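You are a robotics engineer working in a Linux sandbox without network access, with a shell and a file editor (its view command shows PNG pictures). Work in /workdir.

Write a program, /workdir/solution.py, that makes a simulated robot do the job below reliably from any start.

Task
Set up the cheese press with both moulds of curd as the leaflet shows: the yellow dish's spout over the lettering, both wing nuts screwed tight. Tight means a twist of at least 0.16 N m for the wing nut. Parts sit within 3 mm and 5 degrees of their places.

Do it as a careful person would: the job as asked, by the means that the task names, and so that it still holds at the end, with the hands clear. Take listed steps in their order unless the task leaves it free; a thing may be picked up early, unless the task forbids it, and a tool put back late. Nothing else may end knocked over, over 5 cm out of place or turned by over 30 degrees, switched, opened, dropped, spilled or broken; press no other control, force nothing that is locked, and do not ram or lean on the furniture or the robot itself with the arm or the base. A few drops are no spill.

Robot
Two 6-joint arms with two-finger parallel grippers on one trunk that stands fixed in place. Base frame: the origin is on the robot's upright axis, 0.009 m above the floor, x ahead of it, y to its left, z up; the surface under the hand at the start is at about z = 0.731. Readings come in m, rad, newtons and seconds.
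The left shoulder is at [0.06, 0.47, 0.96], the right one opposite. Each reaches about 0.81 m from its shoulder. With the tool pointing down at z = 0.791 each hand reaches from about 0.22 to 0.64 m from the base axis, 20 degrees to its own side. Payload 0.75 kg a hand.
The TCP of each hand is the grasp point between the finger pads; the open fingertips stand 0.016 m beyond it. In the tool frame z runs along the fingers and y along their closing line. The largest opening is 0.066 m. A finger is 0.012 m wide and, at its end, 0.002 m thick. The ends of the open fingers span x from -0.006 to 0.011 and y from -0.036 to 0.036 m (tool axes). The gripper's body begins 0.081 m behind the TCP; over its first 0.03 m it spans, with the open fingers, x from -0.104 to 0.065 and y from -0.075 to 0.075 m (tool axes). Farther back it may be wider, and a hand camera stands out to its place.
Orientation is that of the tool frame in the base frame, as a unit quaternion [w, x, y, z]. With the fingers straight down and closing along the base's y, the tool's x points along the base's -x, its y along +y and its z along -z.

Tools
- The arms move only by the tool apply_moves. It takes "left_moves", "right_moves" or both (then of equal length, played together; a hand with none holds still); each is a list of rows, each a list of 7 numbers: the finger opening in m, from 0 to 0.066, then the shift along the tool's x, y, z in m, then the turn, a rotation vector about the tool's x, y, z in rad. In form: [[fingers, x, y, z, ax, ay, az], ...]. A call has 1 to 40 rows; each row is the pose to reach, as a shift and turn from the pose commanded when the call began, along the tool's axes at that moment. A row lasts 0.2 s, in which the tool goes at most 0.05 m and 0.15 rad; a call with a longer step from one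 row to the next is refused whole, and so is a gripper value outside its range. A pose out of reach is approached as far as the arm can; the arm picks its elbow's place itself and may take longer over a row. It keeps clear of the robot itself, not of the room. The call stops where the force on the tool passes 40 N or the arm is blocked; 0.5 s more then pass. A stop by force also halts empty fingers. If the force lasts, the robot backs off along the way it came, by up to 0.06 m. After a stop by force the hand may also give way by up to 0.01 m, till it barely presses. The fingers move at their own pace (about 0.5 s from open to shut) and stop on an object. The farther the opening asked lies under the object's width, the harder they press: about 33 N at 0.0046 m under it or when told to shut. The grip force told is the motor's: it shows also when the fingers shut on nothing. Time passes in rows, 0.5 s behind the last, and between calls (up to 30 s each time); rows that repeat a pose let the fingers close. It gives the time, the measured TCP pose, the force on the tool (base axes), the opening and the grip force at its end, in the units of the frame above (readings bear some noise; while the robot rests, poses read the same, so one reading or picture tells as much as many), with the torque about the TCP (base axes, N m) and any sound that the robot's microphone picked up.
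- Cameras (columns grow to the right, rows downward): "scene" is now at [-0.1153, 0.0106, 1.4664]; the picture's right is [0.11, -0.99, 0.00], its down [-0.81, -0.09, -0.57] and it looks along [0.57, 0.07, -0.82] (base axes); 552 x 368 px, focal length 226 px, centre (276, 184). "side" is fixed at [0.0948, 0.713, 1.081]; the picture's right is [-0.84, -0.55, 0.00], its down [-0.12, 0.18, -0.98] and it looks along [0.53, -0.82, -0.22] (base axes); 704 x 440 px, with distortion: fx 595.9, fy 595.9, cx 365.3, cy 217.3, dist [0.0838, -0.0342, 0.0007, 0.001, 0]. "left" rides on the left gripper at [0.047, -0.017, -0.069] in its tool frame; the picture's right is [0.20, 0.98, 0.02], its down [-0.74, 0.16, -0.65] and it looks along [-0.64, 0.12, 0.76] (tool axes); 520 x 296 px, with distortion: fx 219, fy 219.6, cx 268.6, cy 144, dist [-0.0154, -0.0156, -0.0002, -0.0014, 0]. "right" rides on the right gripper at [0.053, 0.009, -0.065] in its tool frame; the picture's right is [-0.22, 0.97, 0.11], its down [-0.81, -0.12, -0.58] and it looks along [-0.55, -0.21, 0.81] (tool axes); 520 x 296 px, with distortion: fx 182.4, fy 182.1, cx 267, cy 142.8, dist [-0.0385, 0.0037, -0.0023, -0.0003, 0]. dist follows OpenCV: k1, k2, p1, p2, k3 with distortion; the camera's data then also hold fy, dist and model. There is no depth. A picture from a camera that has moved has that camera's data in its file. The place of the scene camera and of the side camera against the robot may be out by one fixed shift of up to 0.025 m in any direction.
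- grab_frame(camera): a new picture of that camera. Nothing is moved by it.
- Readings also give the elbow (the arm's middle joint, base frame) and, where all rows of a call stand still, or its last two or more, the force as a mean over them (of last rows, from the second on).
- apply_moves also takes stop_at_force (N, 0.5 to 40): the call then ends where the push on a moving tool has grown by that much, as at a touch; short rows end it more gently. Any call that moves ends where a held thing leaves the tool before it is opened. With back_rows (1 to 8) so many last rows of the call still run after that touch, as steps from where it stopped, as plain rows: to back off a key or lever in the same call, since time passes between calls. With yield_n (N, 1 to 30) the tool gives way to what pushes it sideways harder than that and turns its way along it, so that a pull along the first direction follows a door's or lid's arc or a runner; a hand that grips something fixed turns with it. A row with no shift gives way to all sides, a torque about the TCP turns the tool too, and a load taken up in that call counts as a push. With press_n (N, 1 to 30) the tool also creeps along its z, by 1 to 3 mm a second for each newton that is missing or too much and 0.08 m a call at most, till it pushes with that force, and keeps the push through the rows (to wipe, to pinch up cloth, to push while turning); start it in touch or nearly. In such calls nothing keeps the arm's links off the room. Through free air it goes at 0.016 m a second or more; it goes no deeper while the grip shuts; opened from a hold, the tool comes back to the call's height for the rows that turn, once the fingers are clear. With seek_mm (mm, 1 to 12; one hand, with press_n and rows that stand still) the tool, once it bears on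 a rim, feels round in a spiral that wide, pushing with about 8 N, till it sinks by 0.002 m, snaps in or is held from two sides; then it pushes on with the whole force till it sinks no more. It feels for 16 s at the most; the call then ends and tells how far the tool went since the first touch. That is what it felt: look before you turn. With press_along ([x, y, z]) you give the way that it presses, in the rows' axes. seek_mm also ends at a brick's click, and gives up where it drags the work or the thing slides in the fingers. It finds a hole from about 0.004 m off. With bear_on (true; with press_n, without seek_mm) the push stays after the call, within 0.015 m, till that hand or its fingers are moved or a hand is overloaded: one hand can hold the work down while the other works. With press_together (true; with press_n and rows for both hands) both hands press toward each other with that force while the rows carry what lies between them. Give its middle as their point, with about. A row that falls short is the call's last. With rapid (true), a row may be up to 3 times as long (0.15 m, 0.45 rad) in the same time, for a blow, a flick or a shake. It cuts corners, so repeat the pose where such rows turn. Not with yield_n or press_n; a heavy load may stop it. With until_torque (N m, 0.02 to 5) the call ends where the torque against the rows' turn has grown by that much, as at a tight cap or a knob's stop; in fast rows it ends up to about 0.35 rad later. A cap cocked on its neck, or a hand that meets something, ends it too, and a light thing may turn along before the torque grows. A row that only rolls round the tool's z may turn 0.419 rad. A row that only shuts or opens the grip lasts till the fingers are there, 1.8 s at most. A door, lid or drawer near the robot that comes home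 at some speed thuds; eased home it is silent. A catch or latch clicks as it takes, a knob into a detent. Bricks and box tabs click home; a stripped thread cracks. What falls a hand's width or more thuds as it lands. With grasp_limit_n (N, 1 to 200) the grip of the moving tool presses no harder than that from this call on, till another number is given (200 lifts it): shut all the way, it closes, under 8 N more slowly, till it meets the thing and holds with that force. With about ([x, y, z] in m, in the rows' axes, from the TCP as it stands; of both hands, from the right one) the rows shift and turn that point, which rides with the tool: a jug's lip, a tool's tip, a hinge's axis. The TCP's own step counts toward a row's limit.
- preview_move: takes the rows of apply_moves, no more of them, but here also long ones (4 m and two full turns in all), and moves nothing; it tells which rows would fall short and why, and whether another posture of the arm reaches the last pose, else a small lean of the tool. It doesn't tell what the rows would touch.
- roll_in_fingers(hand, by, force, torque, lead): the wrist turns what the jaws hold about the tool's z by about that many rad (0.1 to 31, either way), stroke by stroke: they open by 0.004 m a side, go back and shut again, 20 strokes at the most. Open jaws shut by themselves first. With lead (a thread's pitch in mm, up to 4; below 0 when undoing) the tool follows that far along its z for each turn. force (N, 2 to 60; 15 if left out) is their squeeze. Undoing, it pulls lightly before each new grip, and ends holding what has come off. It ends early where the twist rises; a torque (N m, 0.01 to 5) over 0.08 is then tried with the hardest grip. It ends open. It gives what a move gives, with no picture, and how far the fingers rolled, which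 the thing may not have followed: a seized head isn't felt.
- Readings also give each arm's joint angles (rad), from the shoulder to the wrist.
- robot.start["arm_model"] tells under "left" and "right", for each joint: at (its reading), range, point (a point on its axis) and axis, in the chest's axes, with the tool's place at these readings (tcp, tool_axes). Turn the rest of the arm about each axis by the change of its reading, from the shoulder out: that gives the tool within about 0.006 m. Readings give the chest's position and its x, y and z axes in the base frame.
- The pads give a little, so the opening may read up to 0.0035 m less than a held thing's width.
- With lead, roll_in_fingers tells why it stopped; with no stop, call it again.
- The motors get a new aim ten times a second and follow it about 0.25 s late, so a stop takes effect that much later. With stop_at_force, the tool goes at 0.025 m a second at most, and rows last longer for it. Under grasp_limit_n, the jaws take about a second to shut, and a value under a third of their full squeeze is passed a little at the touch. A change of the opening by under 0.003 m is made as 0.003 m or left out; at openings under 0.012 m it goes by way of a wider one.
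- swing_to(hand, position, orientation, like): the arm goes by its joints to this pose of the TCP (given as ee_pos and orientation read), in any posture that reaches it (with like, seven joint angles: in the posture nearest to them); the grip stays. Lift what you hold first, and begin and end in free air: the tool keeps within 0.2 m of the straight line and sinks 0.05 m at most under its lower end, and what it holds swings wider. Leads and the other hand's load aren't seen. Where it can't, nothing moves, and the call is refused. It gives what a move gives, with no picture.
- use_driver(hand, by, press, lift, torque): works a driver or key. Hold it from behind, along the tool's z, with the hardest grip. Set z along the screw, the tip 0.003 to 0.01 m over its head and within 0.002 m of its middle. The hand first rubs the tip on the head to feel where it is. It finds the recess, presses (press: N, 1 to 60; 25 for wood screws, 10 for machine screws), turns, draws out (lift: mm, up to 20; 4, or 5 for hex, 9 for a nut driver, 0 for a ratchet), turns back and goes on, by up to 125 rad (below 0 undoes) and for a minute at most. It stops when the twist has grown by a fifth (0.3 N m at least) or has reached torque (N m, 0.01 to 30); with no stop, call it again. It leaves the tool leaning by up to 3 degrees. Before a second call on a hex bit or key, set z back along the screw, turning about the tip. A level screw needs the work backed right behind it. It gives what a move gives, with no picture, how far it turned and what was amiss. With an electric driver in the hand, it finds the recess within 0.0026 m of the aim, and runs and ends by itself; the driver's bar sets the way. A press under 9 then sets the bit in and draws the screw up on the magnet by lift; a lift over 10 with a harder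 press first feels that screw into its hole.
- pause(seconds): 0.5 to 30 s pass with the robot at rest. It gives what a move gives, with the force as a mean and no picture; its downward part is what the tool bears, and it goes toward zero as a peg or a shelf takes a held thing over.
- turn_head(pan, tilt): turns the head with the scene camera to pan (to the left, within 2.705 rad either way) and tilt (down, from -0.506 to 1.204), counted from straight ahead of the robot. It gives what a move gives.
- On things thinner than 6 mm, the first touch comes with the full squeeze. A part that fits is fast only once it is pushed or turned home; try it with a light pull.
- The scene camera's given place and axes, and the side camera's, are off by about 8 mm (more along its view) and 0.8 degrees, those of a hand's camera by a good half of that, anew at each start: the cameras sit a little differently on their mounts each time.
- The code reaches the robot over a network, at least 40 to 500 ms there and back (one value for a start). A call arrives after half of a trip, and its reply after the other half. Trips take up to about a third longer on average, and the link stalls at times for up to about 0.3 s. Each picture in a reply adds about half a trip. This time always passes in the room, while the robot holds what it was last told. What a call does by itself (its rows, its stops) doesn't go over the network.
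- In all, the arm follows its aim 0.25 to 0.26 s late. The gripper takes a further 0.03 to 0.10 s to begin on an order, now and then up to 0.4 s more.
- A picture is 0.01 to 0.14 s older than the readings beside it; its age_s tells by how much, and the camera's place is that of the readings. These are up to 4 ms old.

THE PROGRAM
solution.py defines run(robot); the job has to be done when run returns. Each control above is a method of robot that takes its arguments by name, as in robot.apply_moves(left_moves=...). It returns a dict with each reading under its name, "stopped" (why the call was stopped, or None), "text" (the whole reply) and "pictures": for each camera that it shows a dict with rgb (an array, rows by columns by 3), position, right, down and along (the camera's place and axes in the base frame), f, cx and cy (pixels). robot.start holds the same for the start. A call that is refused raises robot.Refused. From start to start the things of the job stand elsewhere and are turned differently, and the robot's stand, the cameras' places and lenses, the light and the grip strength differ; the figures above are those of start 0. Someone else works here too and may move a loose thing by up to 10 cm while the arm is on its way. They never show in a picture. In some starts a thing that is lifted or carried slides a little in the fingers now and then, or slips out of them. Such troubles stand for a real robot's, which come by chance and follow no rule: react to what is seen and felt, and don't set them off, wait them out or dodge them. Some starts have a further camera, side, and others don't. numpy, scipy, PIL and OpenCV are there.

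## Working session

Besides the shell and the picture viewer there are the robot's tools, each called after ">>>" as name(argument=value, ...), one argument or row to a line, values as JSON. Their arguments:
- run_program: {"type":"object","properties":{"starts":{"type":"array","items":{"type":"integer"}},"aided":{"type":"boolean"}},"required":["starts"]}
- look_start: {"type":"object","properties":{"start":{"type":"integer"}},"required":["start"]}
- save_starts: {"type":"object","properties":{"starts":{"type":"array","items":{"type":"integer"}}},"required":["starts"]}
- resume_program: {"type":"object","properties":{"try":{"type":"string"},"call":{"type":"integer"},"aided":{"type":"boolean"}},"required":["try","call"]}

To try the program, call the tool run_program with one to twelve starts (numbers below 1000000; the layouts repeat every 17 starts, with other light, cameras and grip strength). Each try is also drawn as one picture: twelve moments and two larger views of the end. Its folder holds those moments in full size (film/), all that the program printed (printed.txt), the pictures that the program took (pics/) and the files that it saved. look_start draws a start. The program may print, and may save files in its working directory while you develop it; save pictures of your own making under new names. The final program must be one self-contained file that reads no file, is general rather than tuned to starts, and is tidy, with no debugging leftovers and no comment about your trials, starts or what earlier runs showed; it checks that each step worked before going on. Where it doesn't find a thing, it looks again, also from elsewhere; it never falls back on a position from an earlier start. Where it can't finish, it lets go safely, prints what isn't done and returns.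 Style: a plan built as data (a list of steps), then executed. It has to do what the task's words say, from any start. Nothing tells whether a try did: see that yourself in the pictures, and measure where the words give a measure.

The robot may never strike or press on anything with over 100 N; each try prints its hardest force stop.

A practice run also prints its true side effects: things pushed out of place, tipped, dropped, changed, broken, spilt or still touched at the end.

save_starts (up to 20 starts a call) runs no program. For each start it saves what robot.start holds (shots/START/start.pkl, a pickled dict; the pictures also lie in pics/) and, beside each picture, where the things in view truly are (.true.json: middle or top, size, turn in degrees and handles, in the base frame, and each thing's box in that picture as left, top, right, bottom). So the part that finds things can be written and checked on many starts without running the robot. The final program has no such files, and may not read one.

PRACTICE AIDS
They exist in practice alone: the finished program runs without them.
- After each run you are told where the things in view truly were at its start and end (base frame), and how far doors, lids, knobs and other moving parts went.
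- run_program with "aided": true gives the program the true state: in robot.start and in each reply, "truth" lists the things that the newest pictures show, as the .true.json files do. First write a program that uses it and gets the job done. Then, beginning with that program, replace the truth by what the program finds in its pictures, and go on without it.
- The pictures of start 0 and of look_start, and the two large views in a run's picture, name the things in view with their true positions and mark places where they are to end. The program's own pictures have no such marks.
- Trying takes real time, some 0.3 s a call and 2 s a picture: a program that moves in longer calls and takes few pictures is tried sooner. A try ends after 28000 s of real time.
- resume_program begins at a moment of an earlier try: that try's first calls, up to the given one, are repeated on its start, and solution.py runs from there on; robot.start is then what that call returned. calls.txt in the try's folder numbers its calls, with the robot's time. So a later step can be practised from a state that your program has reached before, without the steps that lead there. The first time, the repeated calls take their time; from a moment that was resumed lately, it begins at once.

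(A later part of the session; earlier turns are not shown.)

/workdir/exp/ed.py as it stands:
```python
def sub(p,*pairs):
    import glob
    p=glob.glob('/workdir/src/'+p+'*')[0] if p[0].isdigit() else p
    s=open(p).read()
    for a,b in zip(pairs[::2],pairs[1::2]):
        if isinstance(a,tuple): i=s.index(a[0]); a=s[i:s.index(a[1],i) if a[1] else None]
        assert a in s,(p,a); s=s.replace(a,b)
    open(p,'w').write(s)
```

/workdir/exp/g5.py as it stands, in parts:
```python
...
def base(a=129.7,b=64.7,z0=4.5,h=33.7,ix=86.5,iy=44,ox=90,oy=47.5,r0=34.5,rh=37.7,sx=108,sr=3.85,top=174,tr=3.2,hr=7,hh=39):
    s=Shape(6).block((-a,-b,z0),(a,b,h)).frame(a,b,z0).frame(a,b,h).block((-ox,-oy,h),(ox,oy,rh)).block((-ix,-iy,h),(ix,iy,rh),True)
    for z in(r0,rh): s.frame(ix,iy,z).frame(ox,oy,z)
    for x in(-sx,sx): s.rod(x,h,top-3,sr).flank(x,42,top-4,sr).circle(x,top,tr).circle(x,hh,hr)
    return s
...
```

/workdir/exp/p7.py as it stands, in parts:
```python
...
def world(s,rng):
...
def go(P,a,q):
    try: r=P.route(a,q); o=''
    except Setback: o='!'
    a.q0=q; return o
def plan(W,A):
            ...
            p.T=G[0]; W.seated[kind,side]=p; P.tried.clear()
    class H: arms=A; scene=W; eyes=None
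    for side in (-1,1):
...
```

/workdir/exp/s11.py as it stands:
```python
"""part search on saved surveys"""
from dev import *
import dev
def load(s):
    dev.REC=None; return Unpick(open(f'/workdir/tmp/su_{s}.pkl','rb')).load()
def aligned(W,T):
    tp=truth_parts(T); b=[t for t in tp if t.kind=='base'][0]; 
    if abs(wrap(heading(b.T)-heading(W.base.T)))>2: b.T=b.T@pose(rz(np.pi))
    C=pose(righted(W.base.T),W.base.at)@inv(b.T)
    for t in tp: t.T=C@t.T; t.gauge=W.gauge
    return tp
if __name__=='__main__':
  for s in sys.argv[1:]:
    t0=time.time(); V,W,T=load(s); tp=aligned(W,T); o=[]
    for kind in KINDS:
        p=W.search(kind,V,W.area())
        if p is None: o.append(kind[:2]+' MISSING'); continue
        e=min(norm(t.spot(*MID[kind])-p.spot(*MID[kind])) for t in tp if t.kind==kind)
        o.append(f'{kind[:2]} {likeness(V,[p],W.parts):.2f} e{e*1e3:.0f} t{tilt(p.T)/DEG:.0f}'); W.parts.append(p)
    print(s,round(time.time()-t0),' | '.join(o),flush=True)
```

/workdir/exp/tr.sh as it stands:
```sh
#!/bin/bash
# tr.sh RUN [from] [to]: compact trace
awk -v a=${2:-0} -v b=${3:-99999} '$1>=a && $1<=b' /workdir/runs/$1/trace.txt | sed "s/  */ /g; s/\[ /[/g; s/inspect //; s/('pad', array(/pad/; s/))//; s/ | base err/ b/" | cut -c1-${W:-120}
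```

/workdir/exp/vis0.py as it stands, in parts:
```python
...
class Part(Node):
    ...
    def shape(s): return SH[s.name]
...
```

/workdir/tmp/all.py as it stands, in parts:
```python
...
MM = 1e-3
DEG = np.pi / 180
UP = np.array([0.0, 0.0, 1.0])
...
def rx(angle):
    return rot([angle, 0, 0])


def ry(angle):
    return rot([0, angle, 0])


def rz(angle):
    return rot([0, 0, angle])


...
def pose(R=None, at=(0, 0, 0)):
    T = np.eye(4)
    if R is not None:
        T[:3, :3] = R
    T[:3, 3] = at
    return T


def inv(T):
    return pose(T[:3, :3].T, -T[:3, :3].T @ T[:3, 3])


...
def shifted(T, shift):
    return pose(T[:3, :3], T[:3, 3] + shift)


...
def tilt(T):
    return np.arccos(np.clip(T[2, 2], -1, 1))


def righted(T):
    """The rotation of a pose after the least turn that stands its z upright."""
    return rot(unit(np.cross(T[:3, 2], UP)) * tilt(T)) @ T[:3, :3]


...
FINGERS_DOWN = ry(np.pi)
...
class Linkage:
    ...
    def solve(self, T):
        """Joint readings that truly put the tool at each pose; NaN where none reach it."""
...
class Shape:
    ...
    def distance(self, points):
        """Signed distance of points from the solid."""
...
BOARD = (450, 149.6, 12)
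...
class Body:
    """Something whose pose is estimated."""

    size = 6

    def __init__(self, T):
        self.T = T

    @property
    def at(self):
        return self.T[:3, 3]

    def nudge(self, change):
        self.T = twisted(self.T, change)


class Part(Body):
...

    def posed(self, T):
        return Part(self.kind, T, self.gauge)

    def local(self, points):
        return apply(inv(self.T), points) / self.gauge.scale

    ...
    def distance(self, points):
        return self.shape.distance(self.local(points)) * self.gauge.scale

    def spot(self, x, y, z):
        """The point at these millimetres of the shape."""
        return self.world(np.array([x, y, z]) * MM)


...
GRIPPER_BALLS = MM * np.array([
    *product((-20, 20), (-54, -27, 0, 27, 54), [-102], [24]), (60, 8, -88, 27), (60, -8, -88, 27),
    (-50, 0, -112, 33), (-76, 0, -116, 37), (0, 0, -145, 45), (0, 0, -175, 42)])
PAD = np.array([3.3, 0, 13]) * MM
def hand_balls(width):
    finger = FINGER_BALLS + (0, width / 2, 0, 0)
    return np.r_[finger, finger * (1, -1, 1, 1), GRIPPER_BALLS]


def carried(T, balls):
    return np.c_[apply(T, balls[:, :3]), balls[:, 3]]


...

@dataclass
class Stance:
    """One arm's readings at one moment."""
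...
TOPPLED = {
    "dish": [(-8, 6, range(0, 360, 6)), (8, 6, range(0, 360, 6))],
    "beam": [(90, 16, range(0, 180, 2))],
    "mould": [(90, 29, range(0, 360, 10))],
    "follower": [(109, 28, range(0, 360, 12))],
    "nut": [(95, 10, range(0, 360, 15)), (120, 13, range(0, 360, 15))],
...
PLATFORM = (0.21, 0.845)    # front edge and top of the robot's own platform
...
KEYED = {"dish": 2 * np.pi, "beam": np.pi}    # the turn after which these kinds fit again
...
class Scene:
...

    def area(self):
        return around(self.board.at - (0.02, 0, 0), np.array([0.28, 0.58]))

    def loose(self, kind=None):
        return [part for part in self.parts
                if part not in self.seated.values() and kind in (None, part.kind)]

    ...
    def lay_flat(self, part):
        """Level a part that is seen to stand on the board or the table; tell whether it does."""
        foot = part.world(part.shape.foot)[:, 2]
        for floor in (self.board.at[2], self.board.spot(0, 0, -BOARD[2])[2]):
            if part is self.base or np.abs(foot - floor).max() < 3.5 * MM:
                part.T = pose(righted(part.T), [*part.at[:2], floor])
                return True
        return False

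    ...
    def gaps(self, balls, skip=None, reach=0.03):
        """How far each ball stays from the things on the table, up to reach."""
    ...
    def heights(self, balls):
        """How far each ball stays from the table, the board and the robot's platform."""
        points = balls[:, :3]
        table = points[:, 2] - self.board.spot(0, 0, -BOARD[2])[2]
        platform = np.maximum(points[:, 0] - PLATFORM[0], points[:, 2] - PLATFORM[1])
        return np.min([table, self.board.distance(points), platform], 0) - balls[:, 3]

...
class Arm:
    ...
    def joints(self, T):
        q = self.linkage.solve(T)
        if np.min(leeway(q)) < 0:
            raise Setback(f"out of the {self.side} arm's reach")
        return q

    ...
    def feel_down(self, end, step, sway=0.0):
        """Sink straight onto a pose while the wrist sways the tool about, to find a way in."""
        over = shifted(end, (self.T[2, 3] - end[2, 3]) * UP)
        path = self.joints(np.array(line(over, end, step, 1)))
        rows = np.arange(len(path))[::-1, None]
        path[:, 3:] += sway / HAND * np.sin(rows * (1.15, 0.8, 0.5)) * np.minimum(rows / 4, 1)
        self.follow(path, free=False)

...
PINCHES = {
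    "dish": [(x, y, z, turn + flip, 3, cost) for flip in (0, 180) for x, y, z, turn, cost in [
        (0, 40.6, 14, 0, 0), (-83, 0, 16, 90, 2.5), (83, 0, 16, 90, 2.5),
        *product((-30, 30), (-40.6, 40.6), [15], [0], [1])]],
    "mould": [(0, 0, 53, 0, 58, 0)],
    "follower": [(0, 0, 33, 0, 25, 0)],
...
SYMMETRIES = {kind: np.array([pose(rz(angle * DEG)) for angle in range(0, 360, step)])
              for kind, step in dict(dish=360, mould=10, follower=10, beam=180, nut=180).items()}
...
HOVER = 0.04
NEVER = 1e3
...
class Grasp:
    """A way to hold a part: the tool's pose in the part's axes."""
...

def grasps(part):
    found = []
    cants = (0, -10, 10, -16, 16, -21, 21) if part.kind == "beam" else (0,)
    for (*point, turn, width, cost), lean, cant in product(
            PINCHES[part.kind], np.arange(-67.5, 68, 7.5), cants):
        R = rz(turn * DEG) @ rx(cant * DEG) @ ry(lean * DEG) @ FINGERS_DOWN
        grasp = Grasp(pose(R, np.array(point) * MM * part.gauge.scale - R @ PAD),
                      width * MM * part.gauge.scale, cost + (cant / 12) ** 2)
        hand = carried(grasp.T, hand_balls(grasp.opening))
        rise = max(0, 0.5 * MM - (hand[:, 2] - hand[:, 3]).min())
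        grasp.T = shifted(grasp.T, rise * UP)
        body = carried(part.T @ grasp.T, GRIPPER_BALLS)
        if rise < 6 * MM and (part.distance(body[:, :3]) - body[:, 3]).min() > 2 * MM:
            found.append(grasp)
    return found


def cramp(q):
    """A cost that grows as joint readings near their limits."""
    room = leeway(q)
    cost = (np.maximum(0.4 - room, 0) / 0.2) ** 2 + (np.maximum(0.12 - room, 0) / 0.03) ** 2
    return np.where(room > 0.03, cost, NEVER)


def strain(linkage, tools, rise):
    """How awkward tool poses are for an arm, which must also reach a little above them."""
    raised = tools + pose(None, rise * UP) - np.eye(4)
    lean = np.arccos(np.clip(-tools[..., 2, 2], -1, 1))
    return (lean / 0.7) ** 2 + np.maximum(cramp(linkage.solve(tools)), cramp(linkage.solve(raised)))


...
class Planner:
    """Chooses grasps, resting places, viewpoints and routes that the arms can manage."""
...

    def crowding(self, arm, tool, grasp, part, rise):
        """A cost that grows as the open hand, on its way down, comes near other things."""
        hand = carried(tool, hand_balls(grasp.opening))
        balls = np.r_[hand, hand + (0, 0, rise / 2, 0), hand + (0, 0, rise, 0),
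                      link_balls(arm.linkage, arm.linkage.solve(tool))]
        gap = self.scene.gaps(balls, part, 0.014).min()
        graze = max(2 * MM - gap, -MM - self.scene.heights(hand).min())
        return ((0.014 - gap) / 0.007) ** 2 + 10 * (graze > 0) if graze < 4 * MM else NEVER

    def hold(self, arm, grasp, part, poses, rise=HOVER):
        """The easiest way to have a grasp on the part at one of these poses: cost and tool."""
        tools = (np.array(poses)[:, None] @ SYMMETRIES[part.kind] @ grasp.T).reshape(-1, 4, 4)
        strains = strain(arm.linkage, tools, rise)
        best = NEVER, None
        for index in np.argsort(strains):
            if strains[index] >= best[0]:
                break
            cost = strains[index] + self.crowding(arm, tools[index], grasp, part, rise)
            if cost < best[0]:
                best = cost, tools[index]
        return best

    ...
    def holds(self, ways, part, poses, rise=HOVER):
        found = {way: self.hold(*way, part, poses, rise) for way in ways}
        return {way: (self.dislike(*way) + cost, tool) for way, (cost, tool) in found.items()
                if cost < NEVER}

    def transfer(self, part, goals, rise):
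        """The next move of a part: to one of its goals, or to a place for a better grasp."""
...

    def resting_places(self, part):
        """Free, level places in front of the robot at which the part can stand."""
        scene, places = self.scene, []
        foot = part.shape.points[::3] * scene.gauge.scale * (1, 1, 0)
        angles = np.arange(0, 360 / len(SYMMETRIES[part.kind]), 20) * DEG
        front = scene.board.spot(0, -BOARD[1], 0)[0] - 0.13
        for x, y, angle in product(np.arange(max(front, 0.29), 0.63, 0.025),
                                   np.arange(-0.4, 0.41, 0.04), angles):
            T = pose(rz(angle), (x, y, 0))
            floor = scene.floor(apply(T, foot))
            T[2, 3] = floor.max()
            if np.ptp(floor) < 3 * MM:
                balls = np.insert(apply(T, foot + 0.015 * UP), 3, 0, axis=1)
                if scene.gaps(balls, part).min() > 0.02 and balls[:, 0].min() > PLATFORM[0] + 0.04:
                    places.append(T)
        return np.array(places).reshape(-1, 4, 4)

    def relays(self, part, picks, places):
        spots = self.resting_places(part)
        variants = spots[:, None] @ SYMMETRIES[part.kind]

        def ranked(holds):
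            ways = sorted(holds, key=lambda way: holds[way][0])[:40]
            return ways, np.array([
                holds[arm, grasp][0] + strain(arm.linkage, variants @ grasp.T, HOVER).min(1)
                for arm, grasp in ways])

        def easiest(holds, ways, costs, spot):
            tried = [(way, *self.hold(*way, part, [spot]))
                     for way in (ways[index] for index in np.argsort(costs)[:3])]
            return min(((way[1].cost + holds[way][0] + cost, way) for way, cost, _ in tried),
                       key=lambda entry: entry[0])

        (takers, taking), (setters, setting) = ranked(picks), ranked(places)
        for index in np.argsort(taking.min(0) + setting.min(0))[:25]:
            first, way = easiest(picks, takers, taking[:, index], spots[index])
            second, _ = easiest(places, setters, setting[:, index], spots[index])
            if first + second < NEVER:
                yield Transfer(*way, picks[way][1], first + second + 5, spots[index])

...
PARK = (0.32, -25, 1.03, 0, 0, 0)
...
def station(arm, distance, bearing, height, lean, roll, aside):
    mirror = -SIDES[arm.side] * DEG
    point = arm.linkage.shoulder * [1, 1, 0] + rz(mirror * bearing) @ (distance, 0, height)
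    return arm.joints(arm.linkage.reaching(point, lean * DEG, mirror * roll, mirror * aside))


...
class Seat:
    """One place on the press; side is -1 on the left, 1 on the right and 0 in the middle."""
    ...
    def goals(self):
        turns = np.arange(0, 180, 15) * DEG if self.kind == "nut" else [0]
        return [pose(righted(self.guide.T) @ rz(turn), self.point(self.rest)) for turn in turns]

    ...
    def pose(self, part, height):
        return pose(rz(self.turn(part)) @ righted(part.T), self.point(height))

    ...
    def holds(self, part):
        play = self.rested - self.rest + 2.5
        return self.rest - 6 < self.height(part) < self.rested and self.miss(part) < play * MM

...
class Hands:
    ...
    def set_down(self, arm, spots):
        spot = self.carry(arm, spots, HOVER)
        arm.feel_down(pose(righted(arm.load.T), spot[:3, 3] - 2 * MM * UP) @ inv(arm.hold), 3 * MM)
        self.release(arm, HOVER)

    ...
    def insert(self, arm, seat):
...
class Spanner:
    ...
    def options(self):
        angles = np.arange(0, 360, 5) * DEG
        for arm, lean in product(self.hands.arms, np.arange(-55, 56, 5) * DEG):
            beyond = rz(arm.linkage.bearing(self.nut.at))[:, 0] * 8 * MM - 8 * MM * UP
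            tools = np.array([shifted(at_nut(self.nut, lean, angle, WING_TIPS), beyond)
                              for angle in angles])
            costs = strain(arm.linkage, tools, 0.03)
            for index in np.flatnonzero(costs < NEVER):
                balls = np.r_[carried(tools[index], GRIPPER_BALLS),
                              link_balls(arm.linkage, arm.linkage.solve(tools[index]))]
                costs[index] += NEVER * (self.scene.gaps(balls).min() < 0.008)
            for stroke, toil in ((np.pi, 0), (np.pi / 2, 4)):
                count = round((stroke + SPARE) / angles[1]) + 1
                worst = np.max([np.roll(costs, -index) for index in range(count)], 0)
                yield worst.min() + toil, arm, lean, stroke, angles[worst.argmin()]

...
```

>>> run_program(
  starts=[20,21,22,24,25,27],
  aided=true,
)

```text
start 20: the program ran to its end; ended at 653 s after 327 calls; force stops 0; side effects: none; picture: runs/030_start20/film.png
truly, at the start (base frame, m): whey dish middle [0.357, 0.319, 0.765], turned -50.0 degrees; filled curd mould middle [0.524, -0.333, 0.787], turned -51.0 degrees; wooden follower middle [0.479, -0.21, 0.777], turned -52.0 degrees; filled curd mould middle [0.572, 0.43, 0.787], turned -51.0 degrees; wooden follower middle [0.484, 0.418, 0.777], turned -70.0 degrees; press beam middle [0.611, 0.025, 0.763], turned 110.0 degrees; wing nut middle [0.649, -0.158, 0.765], turned 106.0 degrees; wing nut middle [0.636, -0.303, 0.765], turned 155.0 degrees; cheese press base middle [0.483, 0.023, 0.836], turned -84.0 degrees; press parts board middle [0.521, 0.026, 0.752], turned -84.0 degrees
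truly, at the end (base frame, m): whey dish middle [0.47, 0.021, 0.798], turned -84.0 degrees; filled curd mould middle [0.487, -0.018, 0.825], turned 29.0 degrees; wooden follower middle [0.487, -0.017, 0.863], turned 32.0 degrees; filled curd mould middle [0.479, 0.062, 0.825], turned 96.0 degrees; wooden follower middle [0.479, 0.061, 0.863], turned -17.0 degrees; press beam middle [0.483, 0.022, 0.896], turned 96.0 degrees; wing nut middle [0.473, 0.125, 0.925], turned 82.0 degrees; wing nut middle [0.493, -0.079, 0.925], turned -98.0 degrees
undone []

start 21: the program ran to its end; ended at 717 s after 321 calls; force stops 0; side effects: none; picture: runs/030_start21/film.png
truly, at the start (base frame, m): whey dish middle [0.473, 0.12, 0.762], turned 29.0 degrees; filled curd mould middle [0.366, -0.188, 0.777], turned 133.0 degrees; wooden follower middle [0.629, 0.084, 0.774], turned 93.0 degrees; filled curd mould middle [0.442, -0.45, 0.783], turned 160.0 degrees; wooden follower middle [0.629, 0.246, 0.774], turned 21.0 degrees; press beam middle [0.648, -0.141, 0.76], turned 92.0 degrees; wing nut middle [0.61, -0.361, 0.762], turned -74.0 degrees; wing nut middle [0.546, -0.512, 0.762], turned -116.0 degrees; cheese press base middle [0.501, -0.146, 0.832], turned -95.0 degrees; press parts board middle [0.538, -0.149, 0.749], turned -95.0 degrees
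truly, at the end (base frame, m): whey dish middle [0.487, -0.144, 0.795], turned -95.0 degrees; filled curd mould middle [0.504, -0.106, 0.821], turned -61.0 degrees; wooden follower middle [0.376, -0.18, 0.758], turned -177.0 degrees; filled curd mould middle [0.497, -0.184, 0.821], turned -40.0 degrees; wooden follower middle [0.504, -0.106, 0.858], turned 47.0 degrees; press beam middle [0.648, -0.14, 0.76], turned 92.0 degrees; wing nut middle [0.61, -0.361, 0.762], turned -74.0 degrees; wing nut middle [0.546, -0.512, 0.762], turned -116.0 degrees
Could not put the dish on the base, spout over the lettering: cannot see the dish in the fingers.
Could not put the dish on the base, spout over the lettering: the left arm was stopped: stopped in row 8 (left hand): the held thing left the tool; the commanded pose is now the measured one.
Could not stand the left mould in the dish: the right arm was stopped: stopped in row 7 (right hand): the held thing left the tool; the commanded pose is now the measured one.
Could not put a follower on the right curd: the right arm was stopped: stopped in row 10 (right hand): the held thing left the tool; the commanded pose is now the measured one.
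Could not put a follower on the right curd: no arm can get at the follower.
Could not put a follower on the right curd: no arm can get at the follower.
Could not put a follower on the right curd: no arm can get at the follower.
Could not put a follower on the right curd: no arm can get at the follower.
Could not put a follower on the right curd: no arm can get at the follower.
undone ['put a follower on the right curd']

start 22: the program ran to its end; ended at 943 s after 463 calls; force stops 0; side effects: none; picture: runs/030_start22/film.png
truly, at the start (base frame, m): whey dish middle [0.459, 0.217, 0.772], turned 126.0 degrees; filled curd mould middle [0.429, -0.28, 0.794], turned 43.0 degrees; wooden follower middle [0.529, -0.506, 0.784], turned -51.0 degrees; filled curd mould middle [0.591, 0.133, 0.794], turned 97.0 degrees; wooden follower middle [0.642, 0.262, 0.784], turned 49.0 degrees; press beam middle [0.634, -0.078, 0.77], turned 94.0 degrees; wing nut middle [0.568, -0.282, 0.772], turned 127.0 degrees; wing nut middle [0.557, -0.341, 0.772], turned 176.0 degrees; cheese press base middle [0.509, -0.098, 0.843], turned -90.0 degrees; press parts board middle [0.547, -0.098, 0.759], turned -90.0 degrees
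truly, at the end (base frame, m): whey dish middle [0.494, -0.099, 0.805], turned -90.0 degrees; filled curd mould middle [0.509, -0.139, 0.832], turned -136.0 degrees; wooden follower middle [0.509, -0.138, 0.87], turned 139.0 degrees; filled curd mould middle [0.509, -0.06, 0.832], turned 81.0 degrees; wooden follower middle [0.509, -0.06, 0.87], turned 81.0 degrees; press beam middle [0.508, -0.099, 0.903], turned 90.0 degrees; wing nut middle [0.508, 0.004, 0.931], turned 17.0 degrees; wing nut middle [0.508, -0.201, 0.931], turned -91.0 degrees
Could not put the dish on the base, spout over the lettering: the dish does not go in.
Could not put the dish on the base, spout over the lettering: the dish sits too awkwardly in the fingers.
Could not put a wing nut on the left stud: the fingers missed the nut.
Could not put a wing nut on the right stud: the nut is no longer where it was.
undone []

start 24: the program ran to its end; ended at 540 s after 311 calls; force stops 0; side effects: none; picture: runs/030_start24/film.png
truly, at the start (base frame, m): whey dish middle [0.434, 0.298, 0.77], turned -47.0 degrees; filled curd mould middle [0.421, -0.198, 0.792], turned -142.0 degrees; wooden follower middle [0.472, -0.315, 0.782], turned -44.0 degrees; filled curd mould middle [0.623, 0.399, 0.792], turned -23.0 degrees; wooden follower middle [0.6, 0.306, 0.782], turned -61.0 degrees; press beam middle [0.632, 0.011, 0.768], turned 85.0 degrees; wing nut middle [0.563, -0.142, 0.77], turned 159.0 degrees; wing nut middle [0.626, -0.231, 0.77], turned -73.0 degrees; cheese press base middle [0.508, 0.007, 0.842], turned -91.0 degrees; press parts board middle [0.547, 0.006, 0.756], turned -91.0 degrees; oak tile frame middle [0.365, 0.01, 0.665], turned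 -91.0 degrees; tile parts board middle [0.402, 0.01, 0.655], turned -91.0 degrees
truly, at the end (base frame, m): whey dish middle [0.495, 0.007, 0.803], turned -91.0 degrees; filled curd mould middle [0.508, -0.034, 0.83], turned 101.0 degrees; wooden follower middle [0.507, -0.034, 0.869], turned 44.0 degrees; filled curd mould middle [0.51, 0.046, 0.83], turned -69.0 degrees; wooden follower middle [0.511, 0.046, 0.869], turned -49.0 degrees; press beam middle [0.508, 0.007, 0.902], turned 89.0 degrees; wing nut middle [0.51, 0.111, 0.932], turned 149.0 degrees; wing nut middle [0.506, -0.096, 0.932], turned -4.0 degrees
undone []

start 25: the program ran to its end; ended at 698 s after 345 calls; force stops 0; side effects: none; picture: runs/030_start25/film.png
truly, at the start (base frame, m): whey dish middle [0.44, 0.193, 0.773], turned 77.0 degrees; filled curd mould middle [0.428, -0.281, 0.796], turned -56.0 degrees; wooden follower middle [0.69, 0.211, 0.786], turned -147.0 degrees; filled curd mould middle [0.421, -0.443, 0.796], turned 94.0 degrees; wooden follower middle [0.639, 0.353, 0.786], turned 103.0 degrees; press beam middle [0.644, -0.035, 0.771], turned 80.0 degrees; wing nut middle [0.608, -0.298, 0.773], turned -67.0 degrees; wing nut middle [0.601, -0.49, 0.773], turned -98.0 degrees; cheese press base middle [0.506, -0.074, 0.848], turned -91.0 degrees; press parts board middle [0.546, -0.075, 0.759], turned -91.0 degrees; oak tile frame middle [0.362, -0.072, 0.668], turned -91.0 degrees; tile parts board middle [0.401, -0.072, 0.658], turned -91.0 degrees
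truly, at the end (base frame, m): whey dish middle [0.492, -0.075, 0.808], turned -91.0 degrees; filled curd mould middle [0.507, -0.033, 0.836], turned -92.0 degrees; wooden follower middle [0.505, -0.117, 0.876], turned -157.0 degrees; filled curd mould middle [0.505, -0.117, 0.836], turned 31.0 degrees; wooden follower middle [0.506, -0.032, 0.876], turned 141.0 degrees; press beam middle [0.506, -0.074, 0.911], turned 89.0 degrees; wing nut middle [0.508, 0.033, 0.941], turned -47.0 degrees; wing nut middle [0.504, -0.182, 0.941], turned -91.0 degrees
undone []

start 27: the program ran to its end; ended at 562 s after 314 calls; force stops 0; side effects: none; picture: runs/030_start27/film.png
truly, at the start (base frame, m): whey dish middle [0.367, 0.296, 0.764], turned 174.0 degrees; filled curd mould middle [0.419, -0.165, 0.787], turned -148.0 degrees; wooden follower middle [0.596, 0.297, 0.777], turned -22.0 degrees; filled curd mould middle [0.4, -0.318, 0.783], turned 5.0 degrees; wooden follower middle [0.605, 0.425, 0.777], turned -121.0 degrees; press beam middle [0.608, 0.055, 0.763], turned 113.0 degrees; wing nut middle [0.637, -0.128, 0.764], turned -27.0 degrees; wing nut middle [0.583, -0.352, 0.764], turned -126.0 degrees; cheese press base middle [0.484, 0.029, 0.837], turned -83.0 degrees; press parts board middle [0.523, 0.033, 0.751], turned -83.0 degrees
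truly, at the end (base frame, m): whey dish middle [0.469, 0.028, 0.798], turned -83.0 degrees; filled curd mould middle [0.479, 0.071, 0.826], turned 126.0 degrees; wooden follower middle [0.489, -0.011, 0.864], turned 30.0 degrees; filled curd mould middle [0.488, -0.011, 0.826], turned -174.0 degrees; wooden follower middle [0.479, 0.07, 0.864], turned -31.0 degrees; press beam middle [0.485, 0.028, 0.898], turned 97.0 degrees; wing nut middle [0.472, 0.133, 0.929], turned -35.0 degrees; wing nut middle [0.496, -0.075, 0.929], turned -142.0 degrees
undone []
```

```bash
cd /workdir; W=150 exp/tr.sh 030_start21 62 330 | grep -vE "^[0-9]+ (dish|mould|follower) " | sed 's/SETBACK.*stopped in/SETBACK/' | head -70; grep -h "left the tool" runs/030_start21/log.txt | sed 's/: the held.*measured one \[0/ [0/' | cut -c1-170
```

```text
62 lettering 0.25
62 #### put the dish on the base, spout over the lettering clock 84.0 cpu 58 real 198
63 == transfer dish left pad [0. 37.8 13. ] lean 8 cant -0 cost 5.8 [340. -0. 739.]
66 locate dish 0.81 err [-1.2 2.5 0.3] tilt 0.4/0 w 15.5 
69 locate dish 0.82 err [-1.1 2.3 0.3] tilt 0.5/0 w 15.5 
75 locate dish 0.3 err [-1.3 -0.4 32.2] tilt 2.1/0 w 3.2 pad[4.4, 33.1, 12.1]
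75 SETBACK Setback('cannot see the dish in the fingers') ['fit:1795', 'pick:1706', 'check_hold:1716']
77 LOST dish [464.2 135. 786.5]
79 #### put the dish on the base, spout over the lettering clock 141.7 cpu 61 real 230
89 SEARCH dish [(array([460.2, 144.2, 751. ]), 0, 0.76)] [([0.469, 0.131, 0.762], 32.0, 0)]
89 == transfer dish left pad [0. 37.8 13. ] lean 15 cant 0 cost 5.9 [340. -0. 739.]
91 locate dish 0.82 err [-0.5 2. 0.4] tilt 0.4/0 w 15.3 
94 locate dish 0.84 err [-0.5 2. 0.3] tilt 0.9/0 w 15.3 
98 locate dish 0.81 err [-1.2 1.9 1.3] tilt 3.8/1 w 3.2 pad[1.6, 40.3, 12. ]
99 SETBACK row 8 (left hand): the held thing left the tool; the commanded pose is now the measured one')
100 LOST dish [423.3 76.7 813.7]
102 #### put the dish on the base, spout over the lettering clock 204.0 cpu 70 real 278
112 SEARCH dish [(array([438.2, 112. , 751. ]), 0, 0.72)] [([0.44, 0.098, 0.762], 9.0, 0)]
112 == transfer dish left pad [0. 37.8 13. ] lean 23 cant -0 cost 6.2 [340. -0. 739.]
114 locate dish 0.8 err [-0.6 1.4 0.2] tilt 0.2/0 w 16.0 
118 locate dish 0.78 err [-0.7 1.7 0.4] tilt 0.2/0 w 16.0 
122 locate dish 0.81 err [-0.4 2.2 0.8] tilt 0.9/0 w 3.2 pad[-0.2, 40.6, 13.5]
125 locate dish 0.79 err [0.4 0.2 0.2] tilt 0.6/1 w 3.2 pad[0.1, 40.6, 14.4]
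128 == transfer dish right pad [0. 37.8 13. ] lean 8 cant -0 cost 0.5 
131 locate dish 0.8 err [-0.7 0.8 0.8] tilt 0.4/0 w 16.2 
135 locate dish 0.81 err [-0.8 0.9 0.9] tilt 0.7/0 w 16.2 
140 locate dish 0.81 err [-0.3 1.4 1.1] tilt 2.0/1 w 3.2 pad[-1.1, 40.7, 13.4]
142 locate dish 0.79 err [1.8 2.7 1.1] tilt 1.0/0 w 3.2 pad[-1.3, 40.9, 16.1]
160 #### stand the left mould in the dish clock 351.3 cpu 83 real 417
161 == transfer mould right pad [0. 0. 49.4] lean 7 cant 1 cost 0.1 
165 locate mould 0.69 err [2.1 0.8 0.6] tilt 14.7/14 w 65.9 
169 locate mould 0.63 err [1.3 0.9 -1. ] tilt 15.2/14 w 65.9 
172 SETBACK row 7 (right hand): the held thing left the tool; the commanded pose is now the measured on
173 LOST mould [374.3 -185.9 787.4]
175 #### stand the left mould in the dish clock 385.5 cpu 85 real 438
184 SEARCH mould [(array([361.9, -206.5, 739.8]), 0, 0.72)] [([0.359, -0.207, 0.772], 137.0, 0), ([0.442, -0.45, 0.783], 160.0, 0)]
184 == transfer mould right pad [0. 0. 49.4] lean 15 cant 0 cost 0.3 
186 locate mould 0.78 err [3.1 0.9 0.5] tilt 0.2/0 w 65.5 
189 locate mould 0.7 err [3.3 0.8 -0.5] tilt 0.3/0 w 65.5 
194 locate mould 0.78 err [2.3 0.4 1.8] tilt 1.0/0 w 52.9 pad[0.3, 0.4, 50.6]
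196 locate mould 0.68 err [1.1 3.3 0.6] tilt 1.0/1 w 52.9 pad[0.2, -0.5, 51.7]
211 #### stand the right mould in the dish clock 463.4 cpu 92 real 503
212 == transfer mould right pad [0. 0. 49.4] lean 0 cant 0 cost 0.0 
215 locate mould 0.64 err [4.9 2.1 -0.1] tilt 0.1/0 w 65.9 
217 locate mould 0.67 err [4.1 2. 0.2] tilt 0.3/0 w 65.9 
221 locate mould 0.67 err [4.6 2.2 0.2] tilt 0.6/0 w 53.3 pad[1.5, 0. , 51.8]
224 locate mould 0.76 err [2.4 3.2 1. ] tilt 0.5/1 w 53.1 pad[1.3, -0.1, 52.6]
240 #### put a follower on the left curd clock 529.8 cpu 96 real 562
241 == transfer follower left pad [0. 0. 30.7] lean 45 cant -0 cost 5.3 
245 locate follower 0.74 err [-1.2 3.9 1.6] tilt 0.1/0 w 36.7 
249 locate follower 0.79 err [-1.4 3.9 1.9] tilt 0.1/0 w 36.7 
255 locate follower 0.83 err [-2. 3.2 0.4] tilt 1.3/1 w 22.9 pad[-0.9, 0.3, 34. ]
258 locate follower 0.73 err [1.8 3.2 1.6] tilt 1.4/1 w 22.9 pad[-1. , 0.4, 33.9]
276 #### put a follower on the right curd clock 607.0 cpu 100 real 625
277 == transfer follower left pad [0. 0. 30.7] lean 38 cant -0 cost 7.6 [290. -40. 739.]
281 locate follower 0.73 err [-0.8 4.1 0.3] tilt 0.0/0 w 37.0 
285 locate follower 0.75 err [-0.7 4.5 0.8] tilt 0.2/0 w 37.0 
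291 locate follower 0.79 err [-0.5 4.3 0.3] tilt 1.1/0 w 22.9 pad[-0.7, -0.3, 34.4]
293 locate follower 0.69 err [0.7 -1.5 1.3] tilt 1.0/1 w 22.9 pad[-0.8, -0.3, 34.3]
296 == transfer follower right pad [0. 0. 30.7] lean 0 cant 0 cost 0.4 
299 locate follower 0.73 err [-0.2 0.4 1.1] tilt 0.3/0 w 35.9 
302 locate follower 0.76 err [0. 0.5 0.9] tilt 0.4/0 w 35.9 
307 locate follower 0.72 err [0.6 -0.2 1. ] tilt 0.5/1 w 22.9 pad[-1.3, 0.1, 33.2]
308 SETBACK row 10 (right hand): the held thing left the tool; the commanded pose is now the measured o
309 LOST follower [402.1 -81.8 868. ]
311 #### put a follower on the right curd clock 688.0 cpu 103 real 676
319 SEARCH follower [(array([372.6, -201.1, 768.7]), 110, 0.59)] [([0.376, -0.18, 0.758], -177.0, 110), ([0.504, -0.106, 0.858], 47.0, 0)]
319 SETBACK Setback('no arm can get at the follower') ['fit:1794', 'transfer:1336']
319 #### put a follower on the right curd clock 708.7 cpu 108 real 694
321 SETBACK Setback('no arm can get at the follower') ['fit:1794', 'transfer:1336']
76 apply_moves left {'left_moves': 2} 137.2 stopped in row 1 (left hand) [0.4441, 0.1552, 0.8108] [-2.6, 3.0, 1.2] [-0.22, -0.08, 0.03] 0.0 22.3 ['stopped in row 1 (left 
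99 apply_moves left {'left_moves': 29} 199.5 stopped in row 8 (left hand) [0.4328, 0.1009, 0.8408] [1.6, -1.1, 0.1] [0.15, 0.04, 0.01] 0.0 20.6 ['stopped in row 8 (left h
172 apply_moves right {'right_moves': 7} 381.1 stopped in row 7 (right hand) [0.3566, -0.1909, 0.8453] [0.7, 1.5, 1.4] [-0.19, 0.1, -0.01] 0.0 21.1 ['stopped in row 7 (ri
308 apply_moves right {'right_moves': 26} 683.1 stopped in row 10 (right hand) [0.4012, -0.0874, 0.9108] [-1.2, 0.0, 0.3] [-0.04, 0.08, -0.02] 0.0 22.7 ['stopped in row 1
```

```bash
cd /workdir/exp; cp -r ../src ../tmp/src_bak2; python - <<'EOF'
from ed import sub
sub('45',('def grasps(part):','def cramp'),'''def grasps(part):
    """Ways to hold a part; unless it has toppled, only those with which it can stand."""
    found = []
    cants = (0, -10, 10, -16, 16, -21, 21) if part.kind == "beam" else (0,)
    most = 157.5 if part.toppled else 67.5
    for (*point, turn, width, cost), lean, cant in product(
            PINCHES[part.kind], np.arange(-most, most + 1, 7.5), cants):
        R = rz(turn * DEG) @ rx(cant * DEG) @ ry(lean * DEG) @ FINGERS_DOWN
        grasp = Grasp(pose(R, np.array(point) * MM * part.gauge.scale - R @ PAD),
                      width * MM * part.gauge.scale, cost + (cant / 12) ** 2)
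        hand = carried(grasp.T, hand_balls(grasp.opening))
        rise = max(0, 0.5 * MM - (hand[:, 2] - hand[:, 3]).min())
        if rise < 6 * MM:
            grasp.T = shifted(grasp.T, rise * UP)
        elif not part.toppled:
            continue
        body = carried(part.T @ grasp.T, GRIPPER_BALLS)
        if (part.distance(body[:, :3]) - body[:, 3]).min() > 2 * MM:
            found.append(grasp)
    return found


''',('def strain(','@dataclass\nclass Transfer'),'','''    def crowding(''','''    def strain(self, arm, tools, rise):
        """How awkward tool poses are for an arm, which must also reach a little above them."""
        raised = tools + pose(None, rise * UP) - np.eye(4)
        lean = np.arccos(np.clip(-tools[..., 2, 2], -1, 1))
        low = (tools[..., 2, :3] @ GRIPPER_BALLS[:, :3].T - GRIPPER_BALLS[:, 3]).min(-1)
        return ((lean / 0.7) ** 2 + NEVER * (tools[..., 2, 3] + low < self.scene.table)
                + np.maximum(cramp(arm.linkage.solve(tools)), cramp(arm.linkage.solve(raised))))

    def crowding(''','strains = strain(arm.linkage, tools, rise)','strains = self.strain(arm, tools, rise)','strain(arm.linkage, variants','self.strain(arm, variants',
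('    def resting_places(','    def relays('),'''    def resting_places(self, part):
        """Free, level places in front of the robot where the part can stand, or lie if toppled."""
        scene, places = self.scene, []
        rests = [pose(rz(angle * DEG)) for angle in range(0, 360 // len(SYMMETRIES[part.kind]), 20)]
        if part.toppled:
            turn, height, _ = TOPPLED[part.kind][0]
            rests += [pose(rz(angle * DEG) @ rx(turn * DEG), UP * height * MM * scene.gauge.scale)
                      for angle in range(0, 360, 30)]
        front = scene.board.spot(0, -BOARD[1], 0)[0] - 0.13
        for x, y, rest in product(np.arange(max(front, 0.29), 0.63, 0.025),
                                  np.arange(-0.4, 0.41, 0.04), rests):
            shadow = part.posed(shifted(rest, (x, y, 0))).world(part.shape.points[::3])
            floor = scene.floor(shadow)
            if np.ptp(floor) < 3 * MM and shadow[:, 0].min() > PLATFORM[0] + 0.04:
                if scene.gaps(np.c_[shadow[:, :2], floor + 0.015, 0 * floor], part).min() > 0.02:
                    places.append(shifted(rest, (x, y, floor.max())))
        return np.array(places).reshape(-1, 4, 4)

''','np.argsort(costs)[:3]','np.argsort(costs)[:4]')
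sub('65','strain(arm.linkage, tools, 0.03)','self.hands.planner.strain(arm, tools, 0.03)')
sub('10','''    def posed(self, T):''','''    @property
    def toppled(self):
        return tilt(self.T) > 45 * DEG

    def posed(self, T):''')
sub('30','''    def area(self):''','''    @property
    def table(self):
        return self.board.spot(0, 0, -BOARD[2])[2]

    def area(self):''','(self.board.at[2], self.board.spot(0, 0, -BOARD[2])[2])','(self.board.at[2], self.table)',
'''        table = points[:, 2] - self.board.spot(0, 0, -BOARD[2])[2]
''','''        table = points[:, 2] - self.table
''')
sub('60','arm.feel_down(pose(righted(arm.load.T), spot[:3, 3] - 2 * MM * UP) @ inv(arm.hold), 3 * MM)','arm.feel_down(shifted(spot, -2 * MM * UP) @ inv(arm.hold), 3 * MM)')
sub('p7.py','scene=W; eyes=None','scene=W; eyes=None; planner=P')
EOF
cat > p8.py <<'EOF'
"""offline: toppled parts at random places"""
from p7 import *
rng=np.random.default_rng(int(sys.argv[1]))
for trial in range(int(sys.argv[2])):
    s=int(rng.integers(17,34)); W,A=world(s,rng); P=Planner(W,A); want=sys.argv[3].split(',')[trial%len(sys.argv[3].split(','))]; t0=time.time()
    last=(want,0 if want in KEYED else int(rng.choice([-1,1])))
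    for kind,side in [('dish',0),('mould',-1),('mould',1),('follower',-1),('follower',1),('beam',0),('nut',-1),('nut',1)]:
        seat=Seat(W,kind,side); G=seat.goals(); p=max(W.loose(kind),key=lambda p:side*W.base.local(p.at)[0])
        if (kind,side)==last: break
        p.T=G[0]; W.seated[kind,side]=p
    W.parts.remove(p); start=p.at; turn,h,_=TOPPLED[kind][0]
    while True:
        xy=start+rng.uniform()*(G[0][:3,3]-start)+rng.normal(0,.04,3); p.T=pose(rz(rng.uniform(0,7))@rx(turn*DEG),[*xy[:2],0])
        f=W.floor(p.world(p.shape.points)); p.T[2,3]=f.max()+h*MM*W.gauge.scale
        if np.ptp(f)<.003 and W.gaps(np.insert(p.world(p.shape.points),3,0,1)).min()>0: break
    W.parts.append(p); out=f'{s} {kind} {side} {p.at[:2]} top {np.arctan2(p.T[1,2],p.T[0,2])/DEG:.0f} gap {W.gaps(np.insert(p.world(p.shape.points),3,0,1),p).min()*1e3:.0f}:'
    for leg in range(4):
        try: t=P.transfer(p,G,seat.rise)
        except Setback as e: out+=' NONE'+str(len(P.holds(list(product(A,grasps(p))),p,[p.T]))); break
        a=t.arm; a.opening=t.grasp.opening; out+=f' {a.side[0]}{180-tilt(t.tool)/DEG:.0f}/{180-tilt(t.grasp.T)/DEG:.0f}:{t.cost:.0f}'
        out+=go(P,a,a.joints(shifted(t.tool,HOVER*UP))); a.load=p; a.hold=inv(t.grasp.T); a.opening=t.grasp.width
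        rise=seat.rise if t.stopover is None else HOVER
        c,T=P.hold(a,t.grasp,p,G if t.stopover is None else [t.stopover],rise)
        out+=go(P,a,a.joints(shifted(T,rise*UP))); p.T=T@a.hold; a.load=None; a.opening=t.grasp.opening
        out+=go(P,a,station(a,*PARK))
        if t.stopover is None: break
    print(round(time.time()-t0),out,flush=True)
EOF
(python p8.py 1 15 mould,follower,nut > /tmp/a.txt 2>&1 & python p8.py 2 15 mould,follower,nut > /tmp/b.txt 2>&1; wait); cat /tmp/a.txt /tmp/b.txt
```

```text
1 25 mould 1 [ 0.43 -0.47] top 14 gap 30: r30/60:3
1 22 follower 1 [ 0.51 -0.24] top -87 gap 12: r49/60:5
3 31 nut 1 [ 0.59 -0.54] top -95 gap 30: r28/67:10
2 18 mould 1 [ 0.49 -0.25] top -8 gap 3: r25/75:5
6 23 follower -1 [0.64 0.11] top -135 gap 30: l47/82:10
1 33 nut -1 [ 0.55 -0.24] top -1 gap 15: NONE0
2 19 mould 1 [ 0.39 -0.36] top -28 gap 14: r39/52:3
2 28 follower 1 [ 0.45 -0.34] top 16 gap 28: r33/82:7
0 29 nut -1 [ 0.59 -0.15] top -99 gap 15: NONE0
1 24 mould -1 [0.55 0.21] top 135 gap 30: l53/38:3
1 26 follower 1 [ 0.5  -0.44] top -58 gap 30: r43/67:5
5 25 nut -1 [ 0.57 -0.22] top 117 gap 1: r32/128:23 r50/45:9
1 29 mould -1 [0.55 0.22] top 63 gap 20: l47/52:3
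6 24 follower 1 [ 0.5  -0.25] top 10 gap 30: r27/90:9
1 27 nut -1 [ 0.61 -0.05] top 132 gap 24: NONE0
7 31 mould -1 [0.53 0.01] top -176 gap 1: l33/75:8
6 23 follower -1 [0.61 0.05] top -92 gap 17: l50/150:17 l56/52:5
0 24 nut 1 [ 0.62 -0.08] top 73 gap 30: NONE0
1 23 mould -1 [ 0.48 -0.28] top -87 gap 23: r22/68:3
1 31 follower -1 [0.59 0.12] top -127 gap 30: l45/75:7
2 32 nut 1 [ 0.66 -0.24] top 179 gap 30: r35/60:9
1 25 mould -1 [ 0.48 -0.22] top -64 gap 5: r45/45:3
1 29 follower -1 [ 0.33 -0.14] top -72 gap 30: r49/60:4
2 33 nut 1 [ 0.54 -0.27] top -120 gap 30: r50/45:9
1 23 mould -1 [ 0.46 -0.25] top -1 gap 12: r37/68:4
1 24 follower 1 [ 0.51 -0.17] top -124 gap 30: r50/60:5
2 25 nut 1 [ 0.55 -0.36] top -139 gap 30: r50/45:9
1 27 mould -1 [ 0.46 -0.17] top -80 gap 30: r48/45:3
5 24 follower -1 [0.58 0.34] top 14 gap 30: l10/112:10 l56/52:5
2 26 nut -1 [ 0.61 -0.19] top -109 gap 14: r50/45:11
```

```bash
cd /workdir; ls; wc -l src/*; cat build.py
```

```text
build.py
exp
pics
runs
shots
solution.py
src
start0
tmp
  224 src/00_geometry.py
  236 src/10_shapes.py
  295 src/20_vision.py
  316 src/30_scene.py
  146 src/40_arm.py
  250 src/45_planning.py
  137 src/50_eyes.py
  241 src/60_handling.py
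   88 src/62_searching.py
  125 src/65_screwing.py
   90 src/70_job.py
 2148 total
"""build.py [extra files...]: concatenates src/*.py (+ extras, for experiments) into solution.py"""
import sys,glob
text=''.join(open(f).read().rstrip('\n')+'\n\n\n' for f in sorted(glob.glob('/workdir/src/*.py'))+sys.argv[1:]).rstrip('\n')+'\n'
compile(text,'solution.py','exec'); open('/workdir/solution.py','w').write(text); print(text.count('\n'),'lines')
```

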